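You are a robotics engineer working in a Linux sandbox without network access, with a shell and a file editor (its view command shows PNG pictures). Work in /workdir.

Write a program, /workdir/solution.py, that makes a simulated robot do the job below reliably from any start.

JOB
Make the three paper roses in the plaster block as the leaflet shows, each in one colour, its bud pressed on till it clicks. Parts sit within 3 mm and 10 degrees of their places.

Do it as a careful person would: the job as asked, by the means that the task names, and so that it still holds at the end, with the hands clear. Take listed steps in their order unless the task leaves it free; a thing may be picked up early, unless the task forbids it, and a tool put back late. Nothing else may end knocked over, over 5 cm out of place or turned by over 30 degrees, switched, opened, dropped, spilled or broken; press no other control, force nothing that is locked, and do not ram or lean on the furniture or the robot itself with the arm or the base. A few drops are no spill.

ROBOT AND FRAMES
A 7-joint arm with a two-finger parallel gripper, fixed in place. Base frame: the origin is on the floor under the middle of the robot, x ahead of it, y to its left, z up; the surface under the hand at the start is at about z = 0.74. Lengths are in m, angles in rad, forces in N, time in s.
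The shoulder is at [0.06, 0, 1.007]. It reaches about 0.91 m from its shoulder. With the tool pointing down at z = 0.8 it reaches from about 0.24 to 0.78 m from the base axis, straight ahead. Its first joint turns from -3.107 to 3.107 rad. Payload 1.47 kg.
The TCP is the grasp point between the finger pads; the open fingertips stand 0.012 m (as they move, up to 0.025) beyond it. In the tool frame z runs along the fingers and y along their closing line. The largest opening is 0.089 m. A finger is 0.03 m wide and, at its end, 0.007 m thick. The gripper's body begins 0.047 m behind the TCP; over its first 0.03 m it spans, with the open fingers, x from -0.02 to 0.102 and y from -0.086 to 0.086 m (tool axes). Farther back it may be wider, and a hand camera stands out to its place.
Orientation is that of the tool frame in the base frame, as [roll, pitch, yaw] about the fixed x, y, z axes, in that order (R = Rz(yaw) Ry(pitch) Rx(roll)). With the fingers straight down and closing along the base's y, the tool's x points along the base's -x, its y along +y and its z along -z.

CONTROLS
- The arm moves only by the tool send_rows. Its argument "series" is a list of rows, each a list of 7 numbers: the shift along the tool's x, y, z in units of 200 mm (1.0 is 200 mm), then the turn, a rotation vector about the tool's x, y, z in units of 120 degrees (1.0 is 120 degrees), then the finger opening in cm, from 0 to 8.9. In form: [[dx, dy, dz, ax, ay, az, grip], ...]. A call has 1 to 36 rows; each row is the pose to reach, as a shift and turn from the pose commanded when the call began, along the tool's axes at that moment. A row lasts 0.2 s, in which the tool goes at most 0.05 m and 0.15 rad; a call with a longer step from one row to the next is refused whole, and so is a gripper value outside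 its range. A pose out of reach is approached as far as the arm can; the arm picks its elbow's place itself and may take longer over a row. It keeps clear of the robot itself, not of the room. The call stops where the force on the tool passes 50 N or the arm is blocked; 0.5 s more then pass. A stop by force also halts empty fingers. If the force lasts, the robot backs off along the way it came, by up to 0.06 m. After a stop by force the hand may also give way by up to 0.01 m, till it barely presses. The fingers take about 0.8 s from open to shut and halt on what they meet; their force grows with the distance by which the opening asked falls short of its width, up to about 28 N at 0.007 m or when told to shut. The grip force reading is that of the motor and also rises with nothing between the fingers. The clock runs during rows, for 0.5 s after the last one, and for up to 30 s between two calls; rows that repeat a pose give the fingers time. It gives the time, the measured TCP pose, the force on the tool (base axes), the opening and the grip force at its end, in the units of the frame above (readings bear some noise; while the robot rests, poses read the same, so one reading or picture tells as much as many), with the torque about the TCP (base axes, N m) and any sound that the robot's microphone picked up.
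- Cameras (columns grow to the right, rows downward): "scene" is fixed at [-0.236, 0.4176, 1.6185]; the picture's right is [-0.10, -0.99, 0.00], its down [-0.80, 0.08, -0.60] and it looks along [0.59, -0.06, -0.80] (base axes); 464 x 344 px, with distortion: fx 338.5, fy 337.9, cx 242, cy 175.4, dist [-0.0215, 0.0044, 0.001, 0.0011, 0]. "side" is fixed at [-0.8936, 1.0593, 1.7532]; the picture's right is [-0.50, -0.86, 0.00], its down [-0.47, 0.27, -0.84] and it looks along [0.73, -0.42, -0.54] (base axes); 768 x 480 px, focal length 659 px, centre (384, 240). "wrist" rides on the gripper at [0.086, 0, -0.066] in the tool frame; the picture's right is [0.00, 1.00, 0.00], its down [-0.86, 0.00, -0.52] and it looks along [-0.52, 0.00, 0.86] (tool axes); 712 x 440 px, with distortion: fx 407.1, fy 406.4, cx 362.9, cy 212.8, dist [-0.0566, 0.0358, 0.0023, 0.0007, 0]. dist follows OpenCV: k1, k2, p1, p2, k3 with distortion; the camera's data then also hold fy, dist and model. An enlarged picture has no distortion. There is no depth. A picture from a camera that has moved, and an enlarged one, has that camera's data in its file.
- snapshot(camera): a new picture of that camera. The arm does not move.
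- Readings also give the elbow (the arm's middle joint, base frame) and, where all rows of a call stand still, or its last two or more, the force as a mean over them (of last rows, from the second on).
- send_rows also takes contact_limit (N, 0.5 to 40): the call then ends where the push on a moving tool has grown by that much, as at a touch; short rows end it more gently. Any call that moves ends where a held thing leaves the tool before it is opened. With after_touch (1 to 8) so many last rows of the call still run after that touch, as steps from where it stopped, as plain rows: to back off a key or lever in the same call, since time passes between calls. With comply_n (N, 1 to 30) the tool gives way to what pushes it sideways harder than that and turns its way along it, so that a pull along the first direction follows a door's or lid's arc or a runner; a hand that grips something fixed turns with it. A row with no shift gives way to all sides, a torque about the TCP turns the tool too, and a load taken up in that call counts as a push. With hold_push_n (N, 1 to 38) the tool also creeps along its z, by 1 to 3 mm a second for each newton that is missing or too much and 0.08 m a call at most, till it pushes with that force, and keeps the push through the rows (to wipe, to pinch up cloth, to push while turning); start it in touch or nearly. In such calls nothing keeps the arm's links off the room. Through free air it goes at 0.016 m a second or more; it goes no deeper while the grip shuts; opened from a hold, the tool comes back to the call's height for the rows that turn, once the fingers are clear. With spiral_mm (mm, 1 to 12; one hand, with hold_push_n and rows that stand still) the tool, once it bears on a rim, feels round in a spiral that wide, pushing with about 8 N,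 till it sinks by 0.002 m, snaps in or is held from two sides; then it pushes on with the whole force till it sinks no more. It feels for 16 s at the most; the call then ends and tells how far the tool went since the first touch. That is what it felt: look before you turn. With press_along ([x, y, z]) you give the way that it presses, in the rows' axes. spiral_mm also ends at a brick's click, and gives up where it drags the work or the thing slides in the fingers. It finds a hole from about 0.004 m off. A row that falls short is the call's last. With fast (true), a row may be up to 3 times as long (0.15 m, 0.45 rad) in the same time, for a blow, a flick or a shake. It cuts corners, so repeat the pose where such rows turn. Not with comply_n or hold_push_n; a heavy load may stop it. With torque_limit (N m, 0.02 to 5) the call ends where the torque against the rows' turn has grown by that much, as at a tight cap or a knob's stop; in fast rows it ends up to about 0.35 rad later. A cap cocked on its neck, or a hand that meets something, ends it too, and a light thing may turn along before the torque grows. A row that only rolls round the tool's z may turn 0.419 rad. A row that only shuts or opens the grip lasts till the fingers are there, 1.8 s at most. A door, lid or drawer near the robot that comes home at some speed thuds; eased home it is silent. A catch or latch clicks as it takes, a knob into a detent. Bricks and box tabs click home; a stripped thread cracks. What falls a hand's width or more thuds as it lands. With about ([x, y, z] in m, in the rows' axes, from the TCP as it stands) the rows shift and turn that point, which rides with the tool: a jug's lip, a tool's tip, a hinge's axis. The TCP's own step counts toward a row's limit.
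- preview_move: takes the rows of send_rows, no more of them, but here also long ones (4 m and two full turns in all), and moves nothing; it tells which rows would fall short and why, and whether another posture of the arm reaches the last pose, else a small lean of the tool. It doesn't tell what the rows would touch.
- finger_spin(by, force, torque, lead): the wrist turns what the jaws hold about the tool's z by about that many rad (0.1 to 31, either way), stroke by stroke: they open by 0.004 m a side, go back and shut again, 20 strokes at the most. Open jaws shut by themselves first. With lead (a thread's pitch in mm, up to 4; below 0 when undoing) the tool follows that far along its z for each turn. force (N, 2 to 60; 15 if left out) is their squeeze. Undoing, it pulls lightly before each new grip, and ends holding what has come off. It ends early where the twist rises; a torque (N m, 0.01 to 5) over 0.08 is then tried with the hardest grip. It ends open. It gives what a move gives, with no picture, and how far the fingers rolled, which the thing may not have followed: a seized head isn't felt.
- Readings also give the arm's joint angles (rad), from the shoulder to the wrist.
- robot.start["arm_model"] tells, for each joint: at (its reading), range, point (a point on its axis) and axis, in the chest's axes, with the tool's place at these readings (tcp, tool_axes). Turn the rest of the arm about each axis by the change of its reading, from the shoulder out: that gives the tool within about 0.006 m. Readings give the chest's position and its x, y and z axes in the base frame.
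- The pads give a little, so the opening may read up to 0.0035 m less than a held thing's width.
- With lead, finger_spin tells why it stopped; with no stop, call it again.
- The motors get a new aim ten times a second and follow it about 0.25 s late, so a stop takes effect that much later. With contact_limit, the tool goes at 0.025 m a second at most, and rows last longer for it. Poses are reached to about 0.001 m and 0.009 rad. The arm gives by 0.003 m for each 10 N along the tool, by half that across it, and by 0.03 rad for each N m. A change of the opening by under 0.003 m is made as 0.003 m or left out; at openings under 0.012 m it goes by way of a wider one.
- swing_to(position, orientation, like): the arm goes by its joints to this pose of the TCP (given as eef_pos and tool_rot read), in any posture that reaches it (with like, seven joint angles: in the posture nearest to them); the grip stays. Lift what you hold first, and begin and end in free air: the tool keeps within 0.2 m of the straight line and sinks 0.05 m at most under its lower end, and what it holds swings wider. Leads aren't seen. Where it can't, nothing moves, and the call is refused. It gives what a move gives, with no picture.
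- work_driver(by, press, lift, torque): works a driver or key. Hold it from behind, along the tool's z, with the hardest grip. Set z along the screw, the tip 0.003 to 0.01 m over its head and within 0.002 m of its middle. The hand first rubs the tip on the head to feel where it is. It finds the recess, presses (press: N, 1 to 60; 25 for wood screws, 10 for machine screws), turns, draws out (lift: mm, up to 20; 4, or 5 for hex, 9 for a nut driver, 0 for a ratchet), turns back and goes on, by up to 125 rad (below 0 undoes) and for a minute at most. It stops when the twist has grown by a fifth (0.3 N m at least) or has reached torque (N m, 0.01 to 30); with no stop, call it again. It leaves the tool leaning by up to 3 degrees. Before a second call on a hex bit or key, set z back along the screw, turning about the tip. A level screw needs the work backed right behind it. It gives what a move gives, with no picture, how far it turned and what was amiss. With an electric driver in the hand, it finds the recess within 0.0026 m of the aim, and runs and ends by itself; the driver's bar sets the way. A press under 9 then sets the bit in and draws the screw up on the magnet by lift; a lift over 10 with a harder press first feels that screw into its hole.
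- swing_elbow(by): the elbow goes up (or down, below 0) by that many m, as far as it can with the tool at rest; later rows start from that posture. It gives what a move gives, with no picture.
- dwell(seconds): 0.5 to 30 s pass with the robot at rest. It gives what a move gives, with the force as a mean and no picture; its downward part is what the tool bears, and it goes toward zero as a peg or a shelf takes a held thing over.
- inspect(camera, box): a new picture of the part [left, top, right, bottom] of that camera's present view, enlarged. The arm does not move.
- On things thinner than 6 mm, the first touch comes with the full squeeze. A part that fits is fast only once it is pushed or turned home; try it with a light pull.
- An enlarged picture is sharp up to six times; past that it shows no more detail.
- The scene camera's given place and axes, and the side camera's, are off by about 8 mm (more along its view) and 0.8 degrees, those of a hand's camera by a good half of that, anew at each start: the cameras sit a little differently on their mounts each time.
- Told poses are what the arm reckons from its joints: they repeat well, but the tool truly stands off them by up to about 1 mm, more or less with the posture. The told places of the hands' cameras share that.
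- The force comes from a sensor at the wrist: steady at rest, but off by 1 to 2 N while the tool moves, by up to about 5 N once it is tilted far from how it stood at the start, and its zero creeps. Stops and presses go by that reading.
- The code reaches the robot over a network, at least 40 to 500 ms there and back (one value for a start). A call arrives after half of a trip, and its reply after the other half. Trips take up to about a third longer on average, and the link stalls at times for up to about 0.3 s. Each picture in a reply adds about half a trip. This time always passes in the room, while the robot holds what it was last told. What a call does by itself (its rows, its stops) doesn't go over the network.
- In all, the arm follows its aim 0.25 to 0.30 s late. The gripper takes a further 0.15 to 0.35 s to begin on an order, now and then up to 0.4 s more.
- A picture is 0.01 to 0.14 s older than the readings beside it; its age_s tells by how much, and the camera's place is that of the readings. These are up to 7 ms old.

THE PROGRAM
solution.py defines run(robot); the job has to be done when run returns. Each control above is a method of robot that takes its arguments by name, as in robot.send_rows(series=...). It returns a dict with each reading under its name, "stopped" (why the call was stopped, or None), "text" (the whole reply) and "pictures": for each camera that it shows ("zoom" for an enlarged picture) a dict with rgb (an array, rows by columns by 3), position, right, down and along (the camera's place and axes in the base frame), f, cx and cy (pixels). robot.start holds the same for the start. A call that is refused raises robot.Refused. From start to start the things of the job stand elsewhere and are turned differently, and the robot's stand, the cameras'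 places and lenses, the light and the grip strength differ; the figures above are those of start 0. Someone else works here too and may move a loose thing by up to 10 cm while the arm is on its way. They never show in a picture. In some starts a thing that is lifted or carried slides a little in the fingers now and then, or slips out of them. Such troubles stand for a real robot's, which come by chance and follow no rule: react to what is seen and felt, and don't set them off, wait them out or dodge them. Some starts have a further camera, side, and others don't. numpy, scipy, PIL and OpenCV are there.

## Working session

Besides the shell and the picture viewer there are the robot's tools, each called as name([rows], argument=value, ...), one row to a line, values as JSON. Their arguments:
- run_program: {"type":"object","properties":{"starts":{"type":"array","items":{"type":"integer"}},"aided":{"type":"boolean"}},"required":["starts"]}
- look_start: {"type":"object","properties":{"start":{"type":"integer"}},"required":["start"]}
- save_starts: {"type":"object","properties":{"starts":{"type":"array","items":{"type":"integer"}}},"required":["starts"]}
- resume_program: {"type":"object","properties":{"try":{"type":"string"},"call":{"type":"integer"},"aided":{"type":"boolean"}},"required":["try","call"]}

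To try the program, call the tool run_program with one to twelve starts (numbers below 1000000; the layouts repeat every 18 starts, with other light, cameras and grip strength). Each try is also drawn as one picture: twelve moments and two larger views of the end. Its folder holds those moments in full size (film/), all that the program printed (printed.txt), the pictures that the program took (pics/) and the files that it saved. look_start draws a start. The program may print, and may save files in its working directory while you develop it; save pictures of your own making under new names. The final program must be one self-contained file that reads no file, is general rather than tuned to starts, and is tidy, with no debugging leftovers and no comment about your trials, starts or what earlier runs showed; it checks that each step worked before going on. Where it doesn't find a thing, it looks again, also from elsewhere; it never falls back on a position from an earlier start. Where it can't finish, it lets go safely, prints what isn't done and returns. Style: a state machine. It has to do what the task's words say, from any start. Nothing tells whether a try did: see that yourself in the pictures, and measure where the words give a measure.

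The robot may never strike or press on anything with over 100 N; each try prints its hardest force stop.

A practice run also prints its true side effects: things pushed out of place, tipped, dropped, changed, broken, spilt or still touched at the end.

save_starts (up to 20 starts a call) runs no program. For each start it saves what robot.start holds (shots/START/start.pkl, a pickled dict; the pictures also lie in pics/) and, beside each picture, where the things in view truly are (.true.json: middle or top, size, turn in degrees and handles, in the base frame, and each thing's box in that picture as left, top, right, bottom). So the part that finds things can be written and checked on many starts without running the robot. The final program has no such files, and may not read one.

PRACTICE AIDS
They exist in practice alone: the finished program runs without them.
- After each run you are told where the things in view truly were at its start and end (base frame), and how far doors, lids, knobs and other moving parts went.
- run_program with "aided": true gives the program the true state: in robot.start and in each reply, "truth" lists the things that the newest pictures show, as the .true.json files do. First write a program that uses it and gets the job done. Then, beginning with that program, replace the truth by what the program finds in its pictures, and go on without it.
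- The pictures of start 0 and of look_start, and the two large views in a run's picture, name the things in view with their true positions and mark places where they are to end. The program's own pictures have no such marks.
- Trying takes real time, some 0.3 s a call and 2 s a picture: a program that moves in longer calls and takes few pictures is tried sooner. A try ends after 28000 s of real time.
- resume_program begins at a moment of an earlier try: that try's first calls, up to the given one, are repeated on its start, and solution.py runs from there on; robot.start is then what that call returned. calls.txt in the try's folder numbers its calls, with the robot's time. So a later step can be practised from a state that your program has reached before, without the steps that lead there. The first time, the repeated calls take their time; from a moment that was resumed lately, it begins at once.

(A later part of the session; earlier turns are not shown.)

```bash
cd /workdir && tail -5 solution.py && wc -l src/*.py
```

```text
    return _adv(j)
Job.seats=seats; Job.advance=advance


TRIES=6; REPAIRS=20; DEV['p']={0:.1,1:.35,2:.25,3:.25,4:.25,5:.4}; DEV['seed']=3; DEV['near']=.85; DEV['spin']=.07; DEV['quiet']=True
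   322 src/a_core.py
   197 src/a_eye.py
   174 src/b_shapes.py
    29 src/c_parts.py
   199 src/d_fit.py
   184 src/e_survey.py
   198 src/f_bench.py
   146 src/g_motion.py
   191 src/h_grasp.py
   568 src/i_job.py
  2208 total
```

run_program(starts=[40,41,42,43,44,45,46,47])

```text
start 40: the program ran to its end; ended at 1955 s after 1380 calls; force stops 0; side effects: none; picture: runs/033_start40/film.png
truly, at the start (base frame, m): plaster block middle [0.517, 0.006, 0.765], turned -136.0 degrees; rose stem middle [0.526, 0.411, 0.815], turned -91.0 degrees; green calyx middle [0.43, 0.322, 0.763], turned -91.0 degrees; red large petal ring middle [0.305, 0.469, 0.754], turned 133.0 degrees; red medium petal ring middle [0.459, -0.356, 0.756], turned 5.0 degrees; red small petal ring middle [0.297, 0.3, 0.756], turned 115.0 degrees; rose stem middle [0.524, 0.231, 0.815], turned -91.0 degrees; green calyx middle [0.334, 0.233, 0.763], turned -91.0 degrees; cream large petal ring middle [0.525, 0.321, 0.767], turned -91.0 degrees; cream medium petal ring middle [0.379, -0.304, 0.756], turned -9.0 degrees; cream small petal ring middle [0.467, -0.419, 0.756], turned -97.0 degrees; rose stem middle [0.557, -0.226, 0.815], turned -91.0 degrees; green calyx middle [0.554, -0.405, 0.763], turned -91.0 degrees; pink large petal ring middle [0.468, -0.275, 0.755], turned 25.0 degrees; pink medium petal ring middle [0.416, 0.436, 0.756], turned 85.0 degrees; pink small petal ring middle [0.393, -0.386, 0.756], turned 157.0 degrees
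truly, at the end (base frame, m): plaster block middle [0.517, 0.006, 0.765], turned -136.0 degrees; rose stem middle [0.517, 0.006, 0.824], turned -136.0 degrees; green calyx middle [0.46, -0.05, 0.868], turned 49.0 degrees; red large petal ring middle [0.574, 0.062, 0.877], turned 15.0 degrees; red medium petal ring middle [0.574, 0.062, 0.883], turned -75.0 degrees; red small petal ring middle [0.574, 0.062, 0.888], turned -165.0 degrees; rose stem middle [0.46, -0.05, 0.824], turned -133.0 degrees; green calyx middle [0.517, 0.006, 0.868], turned -75.0 degrees; cream large petal ring middle [0.517, 0.006, 0.877], turned 135.0 degrees; cream medium petal ring middle [0.517, 0.005, 0.883], turned -15.0 degrees; cream small petal ring middle [0.518, 0.005, 0.888], turned 135.0 degrees; rose stem middle [0.574, 0.062, 0.824], turned -134.0 degrees; green calyx middle [0.574, 0.063, 0.868], turned -135.0 degrees; pink large petal ring middle [0.46, -0.049, 0.877], turned 133.0 degrees; pink medium petal ring middle [0.459, -0.05, 0.883], turned -14.0 degrees; pink small petal ring middle [0.459, -0.05, 0.888], turned -106.0 degrees
The three roses are made.
END left 0 calls 1379 pictures 435 t 1954 real 3453 cpu 182

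start 41: the program ran to its end; ended at 3054 s after 1860 calls; force stops 0; side effects: none; picture: runs/033_start41/film.png
truly, at the start (base frame, m): plaster block middle [0.478, 0.08, 0.765], turned -155.0 degrees; rose stem middle [0.566, 0.47, 0.815], turned -92.0 degrees; green calyx middle [0.467, 0.384, 0.763], turned -92.0 degrees; red large petal ring middle [0.633, 0.464, 0.75], turned -103.0 degrees; red medium petal ring middle [0.436, -0.244, 0.756], turned -91.0 degrees; red small petal ring middle [0.414, 0.381, 0.756], turned -80.0 degrees; rose stem middle [0.558, 0.29, 0.815], turned -92.0 degrees; green calyx middle [0.368, 0.298, 0.763], turned -92.0 degrees; cream large petal ring middle [0.531, 0.386, 0.755], turned -2.0 degrees; cream medium petal ring middle [0.485, -0.409, 0.756], turned -117.0 degrees; cream small petal ring middle [0.473, -0.339, 0.756], turned 85.0 degrees; rose stem middle [0.567, -0.192, 0.815], turned -93.0 degrees; green calyx middle [0.558, -0.372, 0.763], turned -93.0 degrees; pink large petal ring middle [0.373, -0.24, 0.755], turned 86.0 degrees; pink medium petal ring middle [0.366, 0.453, 0.756], turned -71.0 degrees; pink small petal ring middle [0.304, -0.346, 0.751], turned -165.0 degrees
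truly, at the end (base frame, m): plaster block middle [0.478, 0.08, 0.765], turned -155.0 degrees; rose stem middle [0.406, 0.047, 0.824], turned -155.0 degrees; green calyx middle [0.551, 0.115, 0.868], turned 145.0 degrees; red large petal ring middle [0.551, 0.115, 0.877], turned 54.0 degrees; red medium petal ring middle [0.55, 0.115, 0.883], turned -155.0 degrees; red small petal ring middle [0.551, 0.115, 0.888], turned 55.0 degrees; rose stem middle [0.478, 0.08, 0.824], turned -154.0 degrees; green calyx middle [0.479, 0.079, 0.868], turned -155.0 degrees; cream large petal ring middle [0.479, 0.08, 0.877], turned -65.0 degrees; cream medium petal ring middle [0.479, 0.08, 0.883], turned 25.0 degrees; cream small petal ring middle [0.478, 0.08, 0.888], turned -5.0 degrees; rose stem middle [0.551, 0.114, 0.824], turned -156.0 degrees; green calyx middle [0.407, 0.047, 0.868], turned -96.0 degrees; pink large petal ring middle [0.406, 0.047, 0.877], turned -6.0 degrees; pink medium petal ring middle [0.407, 0.047, 0.883], turned 141.0 degrees; pink small petal ring middle [0.407, 0.047, 0.888], turned 111.0 degrees
The three roses are made.
END left 0 calls 1860 pictures 590 t 3053 real 5199 cpu 279

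start 42: the program ran to its end; ended at 1975 s after 1189 calls; force stops 0; side effects: none; picture: runs/033_start42/film.png
truly, at the start (base frame, m): plaster block middle [0.495, -0.036, 0.765], turned 152.0 degrees; rose stem middle [0.548, 0.381, 0.815], turned -92.0 degrees; green calyx middle [0.45, 0.294, 0.763], turned -92.0 degrees; red large petal ring middle [0.604, 0.151, 0.752], turned 63.0 degrees; red medium petal ring middle [0.59, -0.272, 0.756], turned -17.0 degrees; red small petal ring middle [0.41, 0.235, 0.756], turned -18.0 degrees; rose stem middle [0.542, 0.201, 0.815], turned -92.0 degrees; green calyx middle [0.352, 0.207, 0.763], turned -92.0 degrees; cream large petal ring middle [0.545, 0.291, 0.767], turned -92.0 degrees; cream medium petal ring middle [0.366, -0.25, 0.756], turned 172.0 degrees; cream small petal ring middle [0.481, -0.327, 0.756], turned -146.0 degrees; rose stem middle [0.545, -0.19, 0.815], turned -89.0 degrees; green calyx middle [0.548, -0.37, 0.763], turned -89.0 degrees; pink large petal ring middle [0.355, -0.342, 0.755], turned 53.0 degrees; pink medium petal ring middle [0.391, 0.31, 0.756], turned -8.0 degrees; pink small petal ring middle [0.513, -0.443, 0.752], turned -179.0 degrees
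truly, at the end (base frame, m): plaster block middle [0.495, -0.036, 0.765], turned 152.0 degrees; rose stem middle [0.566, -0.074, 0.824], turned -27.0 degrees; green calyx middle [0.424, 0.001, 0.868], turned -88.0 degrees; red large petal ring middle [0.424, 0.001, 0.877], turned -58.0 degrees; red medium petal ring middle [0.424, 0.002, 0.883], turned -148.0 degrees; red small petal ring middle [0.424, 0.002, 0.888], turned -118.0 degrees; rose stem middle [0.495, -0.036, 0.824], turned -25.0 degrees; green calyx middle [0.495, -0.036, 0.868], turned -23.0 degrees; cream large petal ring middle [0.495, -0.035, 0.877], turned -177.0 degrees; cream medium petal ring middle [0.495, -0.036, 0.883], turned -26.0 degrees; cream small petal ring middle [0.496, -0.035, 0.888], turned -118.0 degrees; rose stem middle [0.424, 0.001, 0.824], turned -30.0 degrees; green calyx middle [0.425, -0.074, 0.745], turned 125.0 degrees; pink large petal ring middle [0.355, -0.342, 0.755], turned 53.0 degrees; pink medium petal ring middle [0.391, 0.31, 0.756], turned -8.0 degrees; pink small petal ring middle [0.513, -0.443, 0.752], turned -179.0 degrees
GAVE UP calyx 2
The three roses are made.
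END left 0 calls 1189 pictures 368 t 1975 real 3292 cpu 216

start 43: the program ran to its end; ended at 3113 s after 1928 calls; force stops 0; side effects: none; picture: runs/033_start43/film.png
truly, at the start (base frame, m): plaster block middle [0.365, 0.428, 0.765], turned -157.0 degrees; rose stem middle [0.143, 0.729, 0.815], turned -44.0 degrees; green calyx middle [0.142, 0.598, 0.763], turned -44.0 degrees; red large petal ring middle [0.218, 0.516, 0.758], turned 133.0 degrees; red medium petal ring middle [0.579, 0.166, 0.757], turned -61.0 degrees; red small petal ring middle [0.13, 0.39, 0.752], turned -80.0 degrees; rose stem middle [0.273, 0.604, 0.815], turned -44.0 degrees; green calyx middle [0.141, 0.467, 0.763], turned -44.0 degrees; cream large petal ring middle [0.208, 0.666, 0.767], turned -44.0 degrees; cream medium petal ring middle [0.448, 0.127, 0.756], turned 171.0 degrees; cream small petal ring middle [0.587, 0.369, 0.756], turned 143.0 degrees; rose stem middle [0.595, 0.304, 0.815], turned -41.0 degrees; green calyx middle [0.731, 0.186, 0.763], turned -41.0 degrees; pink large petal ring middle [0.532, 0.232, 0.767], turned -41.0 degrees; pink medium petal ring middle [0.153, 0.807, 0.753], turned 141.0 degrees; pink small petal ring middle [0.646, 0.079, 0.756], turned -33.0 degrees
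truly, at the end (base frame, m): plaster block middle [0.365, 0.428, 0.765], turned -157.0 degrees; rose stem middle [0.365, 0.428, 0.824], turned 22.0 degrees; green calyx middle [0.29, 0.397, 0.868], turned -95.0 degrees; red large petal ring middle [0.29, 0.397, 0.877], turned -66.0 degrees; red medium petal ring middle [0.29, 0.397, 0.883], turned 85.0 degrees; red small petal ring middle [0.291, 0.397, 0.888], turned -5.0 degrees; rose stem middle [0.439, 0.459, 0.824], turned 23.0 degrees; green calyx middle [0.364, 0.428, 0.868], turned 147.0 degrees; cream large petal ring middle [0.417, 0.34, 0.749], turned 21.0 degrees; cream medium petal ring middle [0.448, 0.127, 0.756], turned 171.0 degrees; cream small petal ring middle [0.587, 0.369, 0.756], turned 143.0 degrees; rose stem middle [0.291, 0.397, 0.824], turned 24.0 degrees; green calyx middle [0.228, 0.407, 0.745], turned -93.0 degrees; pink large petal ring middle [0.532, 0.232, 0.767], turned -41.0 degrees; pink medium petal ring middle [0.153, 0.806, 0.753], turned 142.0 degrees; pink small petal ring middle [0.646, 0.079, 0.756], turned -33.0 degrees
GAVE UP calyx 2
GAVE UP large ring 1
The three roses are made.
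END left 0 calls 1928 pictures 642 t 3113 real 4707 cpu 386

start 44: the program ran to its end; ended at 2745 s after 1943 calls; force stops 0; side effects: none; picture: runs/033_start44/film.png
truly, at the start (base frame, m): plaster block middle [0.491, -0.032, 0.765], turned -7.0 degrees; rose stem middle [0.531, 0.372, 0.815], turned -92.0 degrees; green calyx middle [0.433, 0.285, 0.763], turned -92.0 degrees; red large petal ring middle [0.469, 0.156, 0.755], turned -1.0 degrees; red medium petal ring middle [0.612, -0.467, 0.753], turned 95.0 degrees; red small petal ring middle [0.571, 0.145, 0.756], turned 105.0 degrees; rose stem middle [0.525, 0.192, 0.815], turned -92.0 degrees; green calyx middle [0.335, 0.199, 0.763], turned -92.0 degrees; cream large petal ring middle [0.528, 0.282, 0.767], turned -92.0 degrees; cream medium petal ring middle [0.482, -0.444, 0.756], turned -155.0 degrees; cream small petal ring middle [0.588, -0.306, 0.756], turned 52.0 degrees; rose stem middle [0.539, -0.283, 0.815], turned -87.0 degrees; green calyx middle [0.548, -0.462, 0.763], turned -87.0 degrees; pink large petal ring middle [0.337, -0.345, 0.755], turned 149.0 degrees; pink medium petal ring middle [0.361, 0.295, 0.756], turned 174.0 degrees; pink small petal ring middle [0.347, -0.504, 0.756], turned -21.0 degrees
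truly, at the end (base frame, m): plaster block middle [0.491, -0.032, 0.765], turned -7.0 degrees; rose stem middle [0.57, -0.041, 0.824], turned -9.0 degrees; green calyx middle [0.408, 0.059, 0.745], turned 169.0 degrees; red large petal ring middle [0.411, -0.022, 0.877], turned 84.0 degrees; red medium petal ring middle [0.411, -0.021, 0.883], turned 112.0 degrees; red small petal ring middle [0.411, -0.022, 0.888], turned 143.0 degrees; rose stem middle [0.411, -0.022, 0.824], turned -6.0 degrees; green calyx middle [0.411, -0.021, 0.868], turned -132.0 degrees; cream large petal ring middle [0.491, -0.03, 0.877], turned 84.0 degrees; cream medium petal ring middle [0.491, -0.031, 0.883], turned -65.0 degrees; cream small petal ring middle [0.491, -0.031, 0.888], turned -35.0 degrees; rose stem middle [0.491, -0.031, 0.824], turned -6.0 degrees; green calyx middle [0.491, -0.031, 0.868], turned -66.0 degrees; pink large petal ring middle [0.337, -0.345, 0.755], turned 149.0 degrees; pink medium petal ring middle [0.361, 0.295, 0.756], turned 174.0 degrees; pink small petal ring middle [0.347, -0.504, 0.756], turned -21.0 degrees
GAVE UP calyx 2
The three roses are made.
END left 0 calls 1943 pictures 624 t 2744 real 4514 cpu 268

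start 45: the program ran to its end; ended at 2638 s after 1901 calls; force stops 0; side effects: roses outer0 on the floor; picture: runs/033_start45/film.png
truly, at the start (base frame, m): plaster block middle [0.465, 0.046, 0.765], turned -71.0 degrees; rose stem middle [0.542, 0.445, 0.815], turned -87.0 degrees; green calyx middle [0.452, 0.35, 0.763], turned -87.0 degrees; red large petal ring middle [0.462, 0.235, 0.756], turned -148.0 degrees; red medium petal ring middle [0.302, -0.246, 0.753], turned -22.0 degrees; red small petal ring middle [0.485, 0.502, 0.751], turned 20.0 degrees; rose stem middle [0.552, 0.265, 0.815], turned -87.0 degrees; green calyx middle [0.363, 0.255, 0.763], turned -87.0 degrees; cream large petal ring middle [0.547, 0.355, 0.767], turned -87.0 degrees; cream medium petal ring middle [0.406, -0.137, 0.756], turned 165.0 degrees; cream small petal ring middle [0.423, -0.262, 0.756], turned 52.0 degrees; rose stem middle [0.562, -0.181, 0.815], turned -96.0 degrees; green calyx middle [0.544, -0.36, 0.763], turned -96.0 degrees; pink large petal ring middle [0.488, -0.153, 0.756], turned -103.0 degrees; pink medium petal ring middle [0.389, 0.496, 0.752], turned -107.0 degrees; pink small petal ring middle [0.42, -0.351, 0.756], turned 140.0 degrees
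truly, at the end (base frame, m): plaster block middle [0.465, 0.046, 0.765], turned -71.0 degrees; rose stem middle [0.491, -0.03, 0.824], turned -74.0 degrees; green calyx middle [0.466, 0.046, 0.868], turned 103.0 degrees; red large petal ring middle [0.365, -0.184, 0.009], turned -9.0 degrees; red medium petal ring middle [0.302, -0.246, 0.753], turned -22.0 degrees; red small petal ring middle [0.485, 0.502, 0.751], turned 20.0 degrees; rose stem middle [0.465, 0.046, 0.824], turned -71.0 degrees; green calyx middle [0.442, 0.119, 0.868], turned 111.0 degrees; cream large petal ring middle [0.466, 0.046, 0.877], turned -41.0 degrees; cream medium petal ring middle [0.466, 0.046, 0.883], turned 109.0 degrees; cream small petal ring middle [0.466, 0.047, 0.888], turned -101.0 degrees; rose stem middle [0.441, 0.121, 0.825], turned -67.0 degrees; green calyx middle [0.491, -0.03, 0.868], turned 108.0 degrees; pink large petal ring middle [0.491, -0.031, 0.877], turned -42.0 degrees; pink medium petal ring middle [0.492, -0.031, 0.883], turned 175.0 degrees; pink small petal ring middle [0.492, -0.031, 0.888], turned -41.0 degrees
GAVE UP large ring 0
The three roses are made.
END left 0 calls 1855 pictures 633 t 2638 real 4406 cpu 308

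start 46: the program ran to its end; ended at 2715 s after 1556 calls; force stops 0; side effects: none; picture: runs/033_start46/film.png
truly, at the start (base frame, m): plaster block middle [0.526, 0.109, 0.765], turned -111.0 degrees; rose stem middle [0.524, 0.497, 0.815], turned -89.0 degrees; green calyx middle [0.431, 0.405, 0.763], turned -89.0 degrees; red large petal ring middle [0.433, 0.315, 0.767], turned -89.0 degrees; red medium petal ring middle [0.457, -0.137, 0.759], turned 35.0 degrees; red small petal ring middle [0.284, 0.311, 0.756], turned -168.0 degrees; rose stem middle [0.528, 0.317, 0.815], turned -89.0 degrees; green calyx middle [0.338, 0.313, 0.763], turned -89.0 degrees; cream large petal ring middle [0.402, 0.491, 0.756], turned -122.0 degrees; cream medium petal ring middle [0.312, -0.318, 0.756], turned -114.0 degrees; cream small petal ring middle [0.327, -0.106, 0.756], turned -90.0 degrees; rose stem middle [0.564, -0.141, 0.815], turned -99.0 degrees; green calyx middle [0.535, -0.319, 0.763], turned -99.0 degrees; pink large petal ring middle [0.459, -0.239, 0.756], turned -134.0 degrees; pink medium petal ring middle [0.274, 0.39, 0.753], turned 77.0 degrees; pink small petal ring middle [0.386, -0.343, 0.756], turned 40.0 degrees
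truly, at the end (base frame, m): plaster block middle [0.525, 0.109, 0.765], turned -111.0 degrees; rose stem middle [0.526, 0.108, 0.824], turned -111.0 degrees; green calyx middle [0.526, 0.108, 0.868], turned -171.0 degrees; red large petal ring middle [0.554, 0.183, 0.877], turned 159.0 degrees; red medium petal ring middle [0.554, 0.183, 0.883], turned -50.0 degrees; red small petal ring middle [0.554, 0.183, 0.888], turned -81.0 degrees; rose stem middle [0.496, 0.035, 0.824], turned -111.0 degrees; green calyx middle [0.398, 0.188, 0.745], turned -98.0 degrees; cream large petal ring middle [0.526, 0.108, 0.877], turned 99.0 degrees; cream medium petal ring middle [0.526, 0.108, 0.883], turned -51.0 degrees; cream small petal ring middle [0.526, 0.108, 0.888], turned -81.0 degrees; rose stem middle [0.554, 0.183, 0.824], turned -110.0 degrees; green calyx middle [0.554, 0.183, 0.868], turned -50.0 degrees; pink large petal ring middle [0.459, -0.239, 0.756], turned -134.0 degrees; pink medium petal ring middle [0.273, 0.391, 0.753], turned 78.0 degrees; pink small petal ring middle [0.386, -0.343, 0.756], turned 40.0 degrees
GAVE UP calyx 2
The three roses are made.
END left 0 calls 1556 pictures 483 t 2714 real 4138 cpu 242

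start 47: the program ran to its end; ended at 2160 s after 1358 calls; force stops 0; side effects: none; picture: runs/033_start47/film.png
truly, at the start (base frame, m): plaster block middle [0.464, 0.374, 0.765], turned 69.0 degrees; rose stem middle [0.228, 0.694, 0.815], turned -47.0 degrees; green calyx middle [0.22, 0.563, 0.763], turned -47.0 degrees; red large petal ring middle [0.303, 0.513, 0.756], turned 88.0 degrees; red medium petal ring middle [0.607, 0.074, 0.756], turned -39.0 degrees; red small petal ring middle [0.277, 0.698, 0.756], turned 33.0 degrees; rose stem middle [0.351, 0.563, 0.815], turned -47.0 degrees; green calyx middle [0.213, 0.432, 0.763], turned -47.0 degrees; cream large petal ring middle [0.289, 0.628, 0.767], turned -47.0 degrees; cream medium petal ring middle [0.723, 0.032, 0.756], turned 135.0 degrees; cream small petal ring middle [0.468, 0.09, 0.756], turned 9.0 degrees; rose stem middle [0.626, 0.248, 0.815], turned -46.0 degrees; green calyx middle [0.752, 0.118, 0.763], turned -46.0 degrees; pink large petal ring middle [0.512, 0.193, 0.755], turned 11.0 degrees; pink medium petal ring middle [0.061, 0.62, 0.751], turned 124.0 degrees; pink small petal ring middle [0.546, 0.102, 0.756], turned -150.0 degrees
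truly, at the end (base frame, m): plaster block middle [0.464, 0.374, 0.765], turned 69.0 degrees; rose stem middle [0.436, 0.299, 0.824], turned -110.0 degrees; green calyx middle [0.493, 0.449, 0.868], turned 10.0 degrees; red large petal ring middle [0.492, 0.449, 0.877], turned 99.0 degrees; red medium petal ring middle [0.493, 0.449, 0.883], turned -110.0 degrees; red small petal ring middle [0.493, 0.45, 0.888], turned 39.0 degrees; rose stem middle [0.464, 0.373, 0.825], turned -107.0 degrees; green calyx middle [0.452, 0.359, 0.808], turned 20.0 degrees; cream large petal ring middle [0.463, 0.371, 0.877], turned 101.0 degrees; cream medium petal ring middle [0.463, 0.371, 0.883], turned 11.0 degrees; cream small petal ring middle [0.463, 0.37, 0.888], turned 41.0 degrees; rose stem middle [0.493, 0.449, 0.824], turned -110.0 degrees; green calyx middle [0.464, 0.371, 0.868], turned -49.0 degrees; pink large petal ring middle [0.512, 0.193, 0.755], turned 11.0 degrees; pink medium petal ring middle [0.061, 0.62, 0.751], turned 124.0 degrees; pink small petal ring middle [0.546, 0.102, 0.756], turned -150.0 degrees
GAVE UP calyx 2
The three roses are made.
END left 0 calls 1358 pictures 447 t 2159 real 3699 cpu 258
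```

```bash
cd /workdir && cp -r src /tmp/src_033 && python3 sm.py 033 all
```

```text
033_40 3 calyx 0 INJ[ 6 -17 24] slip sd notplace
033_40 6 large ring 0 INJ[-239 360 -18] sd KN-ring 6 25
033_40 7 large ring 1 INJ[ -1 -12 21] slip sd notplace
033_40 8 large ring 2 INJ[-3 0 20] slip sd held? held? down
033_40 9 medium ring 0 GO_BACK down
033_40 11 medium ring 2 INJ[ -9 -18 24] slip sd
033_40 16 bud 1 INJ[ -9 -53 11] slip sd mk down
033_40 17 bud 2 met
033_40 19 None 1 STRAIGHTEN
033_41 1 stem 1 KN-stem 1 -22 TWIST
033_41 4 calyx 1 TWIST INJ[-13 19 25] slip sd notplace
033_41 5 calyx 2 mk down INJ[-21  0 24] slip sd notplace TWIST mk down
033_41 7 large ring 1 noclose INJ[ 22 257 11] sd
033_41 10 medium ring 1 slip sd notplace
033_41 12 small ring 0 KN-ring 12 12
033_41 15 bud 0 GO_BACK down INJ[ 0 5 19] slip sd notplace mk down
033_41 17 bud 2 INJ[22 -7 16] slip sd notplace unseen notplace mk down
033_41 18 None 0 STRAIGHTEN STRAIGHTEN STRAIGHTEN STRAIGHTEN
033_41 20 None 2 STRAIGHTEN STRAIGHTEN
033_42 3 calyx 0 INJ[17 -3 23] slip sd notplace
033_42 5 calyx 2 DRAG DRAG DRAG DRAG DRAG DRAG DRAG **FAIL
033_42 7 large ring 1 INJ[-17 -8 25] slip sd notplace
033_42 10 medium ring 1 INJ[ 9 -5 21] slip sd
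033_42 16 bud 1 INJ[-114 248  65] sd
033_42 19 None 1 STRAIGHTEN STRAIGHTEN
033_43 3 calyx 0 INJ[-15 -11 22] slip sd notplace noclose grasp:stopped in row 4: the held thing left th down grasp:stopped in row 4: the held thing left th down grasp:stopped in row 4: the held thing left th down KN-stem 3 19 TWIST
033_43 4 calyx 1 grasp:stopped in row 3: the held thing left th down grasp:stopped in row 3: the held thing left th down INJ[ 4 -2 22] slip sd notplace TWIST sd noclose mk down
033_43 5 calyx 2 grasp:stopped in row 4: the held thing left th down grasp:stopped in row 4: the held thing left th down grasp:stopped in row 5: the held thing left th down noclose grasp:stopped in row 3: the held thing left th down set_down:the arm did not get there noclose **FAIL
033_43 6 large ring 0 TWIST
033_43 7 large ring 1 unseen INJ[ 17 -19 26] slip sd notplace grasp:stopped in row 8: the held thing left th down unseen notplace unseen **FAIL
033_43 12 small ring 0 KN-ring 12 12
033_43 15 bud 0 GO_BACK down
033_43 18 None 0 STRAIGHTEN
033_44 0 stem 0 INJ[ 49 161 71] slip
033_44 3 calyx 0 align:the held thing left the tool; the comman align:the held thing left the tool; the comman down TWIST
033_44 4 calyx 1 INJ[-17  9 25] slip sd notplace TWIST
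033_44 5 calyx 2 moved grasp:stopped in row 3: the held thing left th down sd grasp:stopped in row 1: the held thing left th down grasp:stopped in row 3: the held thing left th down noclose noclose **FAIL
033_44 6 large ring 0 INJ[ -5 -19 24] slip sd notplace
033_44 9 medium ring 0 INJ[-23 16 28] slip sd notplace down KN-stem 9 -24 TWIST
033_44 10 medium ring 1 KN-ring 10 -20
033_44 12 small ring 0 INJ[-7 -4 22] slip sd
033_44 13 small ring 1 GO_BACK down KN-ring 13 27
033_44 16 bud 1 INJ[ -4 -22 16] slip sd notplace mk down GO_BACK down
033_44 18 None 0 STRAIGHTEN STRAIGHTEN STRAIGHTEN STRAIGHTEN
033_44 19 None 1 STRAIGHTEN STRAIGHTEN STRAIGHTEN STRAIGHTEN
033_45 3 calyx 0 INJ[29 5 26] slip sd notplace
033_45 5 calyx 2 INJ[ 0 1 20] slip sd KN-ring 5 -20
033_45 6 large ring 0 INJ[-29 11 26] slip sd notplace unseen notplace unseen notplace unseen **FAIL
033_45 7 large ring 1 INJ[ -6 -10 22] slip sd notplace mk down noway down noway
033_45 8 large ring 2 GO_BACK down
033_45 10 medium ring 1 INJ[26 -7 26] slip sd notplace moved down
033_45 13 small ring 1 moved INJ[-12 21 25] slip sd notplace down
033_45 14 small ring 2 INJ[-14 11 24] slip sd down
033_45 16 bud 1 mk down KN-stem 16 24 TWIST
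033_45 19 None 1 TWIST STRAIGHTEN
033_46 0 stem 0 KN-stem 0 -36 TWIST
033_46 3 calyx 0 TWIST INJ[ 22 -11 24] slip sd notplace
033_46 4 calyx 1 INJ[-63 198 -21] sd mk down
033_46 5 calyx 2 DRAG DRAG DRAG mk down align:the held thing left the tool; the comman align:the held thing left the tool; the comman down moved noclose noclose **FAIL
033_46 9 medium ring 0 KN-stem 9 36 TWIST
033_46 10 medium ring 1 KN-ring 10 -13
033_46 13 small ring 1 GO_BACK down KN-ring 13 -24
033_46 16 bud 1 GO_BACK down INJ[-11  1 18] slip sd
033_46 18 None 0 STRAIGHTEN STRAIGHTEN STRAIGHTEN
033_46 19 None 1 STRAIGHTEN STRAIGHTEN STRAIGHTEN STRAIGHTEN
033_47 4 calyx 1 INJ[ -6 -18 24] slip sd notplace KN-ring 4 -15
033_47 5 calyx 2 DRAG notplace DRAG notplace unseen DRAG unseen **FAIL
033_47 7 large ring 1 GO_BACK down
033_47 9 medium ring 0 INJ[ 3 1 21] slip sd moved unseen down
033_47 16 bud 1 INJ[10 -5 18] slip sd KN-stem 16 -13 TWIST
033_47 19 None 1 TWIST STRAIGHTEN STRAIGHTEN STRAIGHTEN STRAIGHTEN
injected ok 35 failed 2
```

```bash
cd /workdir && cat lg.sh; echo; grep -n "calyx" runs/033_start42/log.txt | head -30; echo; cat inj.py
```

```text
#!/bin/bash
# lg.sh RUN FROM TO [all]: log of steps FROM..TO
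awk -v a=$2 -v b=$3 '/^[0-9]+:/{split($1,x,":"); s=x[1]+0} s>=a && s<=b' /workdir/runs/$1/log.txt | if [ -z "$4" ]; then grep -v -E "picture #|swing 0  p.*\]  *$|send_ [0-9]+  p.*\]  *$"; else grep -v "picture #"; fi | sed -e 's/stopped in row/STOP/; s/: the force on the tool changed[^[]*/ /; s/  */ /g' | cut -c1-220

213:3:locate calyx 0 call 153 t 262 real 455
219:   recognise calyx #[49, 50] sup 0.90 det 0.95 n 272 [ 547.61 -370.63  757.77] tilt 0.2 spin 30.9 
220:3:grasp calyx 0 call 158 t 269 real 465
227:   fit calyx #[51] sup 0.87 det 0.92 n 136 [ 548.2  -371.05  758.19] tilt 0.2 spin 30.8 moved [ 0.61 -0.39  0.41] 0.4deg
233:   held calyx #[52] sup 0.86 det 0.89 n 130 [ 548.49 -370.47  813.34] tilt 0.6 spin 30.7 moved [ 0.14 -0.21 -0.05] 0.5deg
235:3:align calyx 0 call 168 t 284 real 485
236:3:align calyx 0 call 168 t 284 real 485
246:INJECTED 3 calyx at [17 -3 23] from mouth
247:SETBACK 3:align calyx call 176: the part has slipped out
248:SETBACK 3:align calyx call 176: the part has slipped out
249:3:recover calyx 0 call 176 t 297 real 503
251:3:set_down calyx 0 call 177 t 298 real 504
257:3:survey calyx 0 call 182 t 312 real 518
294:3:verify calyx 0 call 214 t 350 real 591
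301:   recognise calyx #[70, 71] sup 0.27 det 0.46 n 228 [436.86  -3.69 863.7 ] tilt 103.5 spin 16.7 
302:SETBACK 3:verify calyx call 220: the part is not on its place
303:3:recover calyx 0 call 220 t 373 real 617
305:3:survey calyx 0 call 221 t 377 real 621
343:3:locate calyx 0 call 254 t 416 real 700
349:   recognise calyx #[87, 88] sup 0.91 det 0.94 n 272 [449.93 293.21 757.67] tilt 0.2 spin 28.3 
350:3:grasp calyx 0 call 259 t 436 real 723
357:   fit calyx #[89] sup 0.88 det 0.91 n 136 [450.4  293.4  757.73] tilt 0.1 spin 28.1 moved [0.45 0.21 0.06] 0.3deg
363:   held calyx #[90] sup 0.86 det 0.89 n 130 [451.21 293.15 812.29] tilt 0.5 spin 28.1 moved [ 0.87 -0.06  0.26] 0.5deg
365:3:align calyx 0 call 269 t 452 real 739
366:3:align calyx 0 call 269 t 452 real 739
376:   held calyx #[93] sup 0.85 det 0.89 n 130 [424.07   0.8  914.49] tilt 0.3 spin 32.2 moved [ 0.07 -0.09 -0.1 ] 0.2deg
379:3:insert calyx 0 call 276 t 462 real 754
385:3:release calyx 0 call 280 t 472 real 766
388:3:verify calyx 0 call 282 t 475 real 769
393:   seek calyx #[94, 95] sup 0.82 det 0.74 n 272 [424.23   0.91 862.79] tilt 0.4 spin 32.4 moved [-0.14 -0.36 -0.62] 0.4deg

# injected slips: DEV['p'][layer] = chance; DEV['near'] = share of them that happen at the rose
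_align=Job.align; _bring=Job.bring; _rng=None; _done=set(); _due=[None]
def _drop(j):
    a=j.arm; g=a.grip; p=(a.pose*j.held).p; a.set_grip(g+24); a.set_grip(g)
    log(f'INJECTED {SI(j)} {j.step.shape.name} at {np.int32(p-j.mouth())} from mouth',loud=DEV.get('tell'))
    j.check_held()
def align(j):
    global _rng
    a=j.arm; k=SI(j)
    if _rng is None: _rng=np.random.default_rng(int(abs(j.bench.block.p[0])*100)+DEV.get('seed',0))
    if k not in _done and not (j.step.shape is STEM and j.part.pose.tilt>.5):
        _done.add(k)
        if _rng.random()<DEV.get('p',{}).get(k//3,0):
            if _rng.random()<DEV.get('near',.5): _due[0]=k
            else:
                here=(a.pose*j.held).p
                for _ in range(30):
                    s=_rng.uniform(*DEV.get('span',(0.05,0.8))); p=here+s*(j.mouth()-here); p[2]=j.bench.table+_rng.uniform(110,230)
                    R=a.aim.R@turn(Y*_rng.uniform(-15,25)*DEG*(j.step.shape not in(STEM,BUD)))@turn(X*_rng.uniform(-20,20)*DEG)
                    tool=Pose(p-R@j.held.p,R)
                    if j.pilot.roomy(j.bench.obstacles(),tool,28):
                        j.pilot.travel(tool); _drop(j)
    return _align(j)
def bring(j,pose,*a):
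    if _due[0]==SI(j):
        _due[0]=None; goal=pose*j.held.inverse(); s=_rng.uniform(0.2,1)
        t=j.arm.aim.toward(goal,s); t=Pose([*(t.p[:2]+_rng.normal(0,3,2)),max(t.p[2],goal.p[2]-8)],t.R)
        j.pilot.follow([(Pose([*j.arm.aim.p[:2],max(t.p[2],j.arm.aim.p[2])],j.arm.aim.R),10),(t,20)]); _drop(j)
    return _bring(j,pose,*a)
Job.align=align; Job.bring=bring; _state('align')
_give=Job.give_up
def give_up(j):
    st=j.step; log(f'GAVE UP {st.shape and st.shape.name} {st.rose}',loud=True)
    with suppress(Exception):
        if j.held: j.set_down()
    j.let_go(Z)
    j.steps=[s for s in j.steps if s.rose!=st.rose]; j.steps.insert(0,st)
    return lambda:_adv(j)
Job.give_up=give_up

# injected knocks: DEV['spin'] = chance of a turned stem / a turned ring
_adv=Job.advance; _seats=Job.seats; _off={}; _knocked=set()
def seats(j):
    k=SI(j)
    if k not in _off: _off[k]=_rng.choice([-1,1])*_rng.uniform(11,28)*DEG if _rng is not None and 3<=k<15 and _rng.random()<DEV.get('spin',0) else 0
    return [Pose(s.p,turn(Z*_off.get(k,0))@s.R) for s in _seats(j)]
def advance(j):
    k=SI(j)
    if _off.get(k) and j.rose:
        log(f'KNOCKED ring {k} {_off[k]/DEG:.0f}'); p=j.rose[-1]; j.rose[-1]=p._replace(pose=Pose(p.pose.p,turn(-Z*_off[k])@p.pose.R)); _off[k]=0
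    elif k<18 and j.rose and k not in _knocked and j.step.shape is not SMALL and j.step.shape is j.rose[-1].shape and _rng.random()<DEV.get('spin',0):
        _knocked.add(k); a=_rng.choice([-1,1])*_rng.uniform(12,40)*DEG; log(f'KNOCKED stem {k} {a/DEG:.0f}')
        j.twist_angle=lambda:a; j.repairs-=1
        try: j.twist()
        finally: del j.twist_angle
        _adv(j); return j.survey
    return _adv(j)
Job.seats=seats; Job.advance=advance
```

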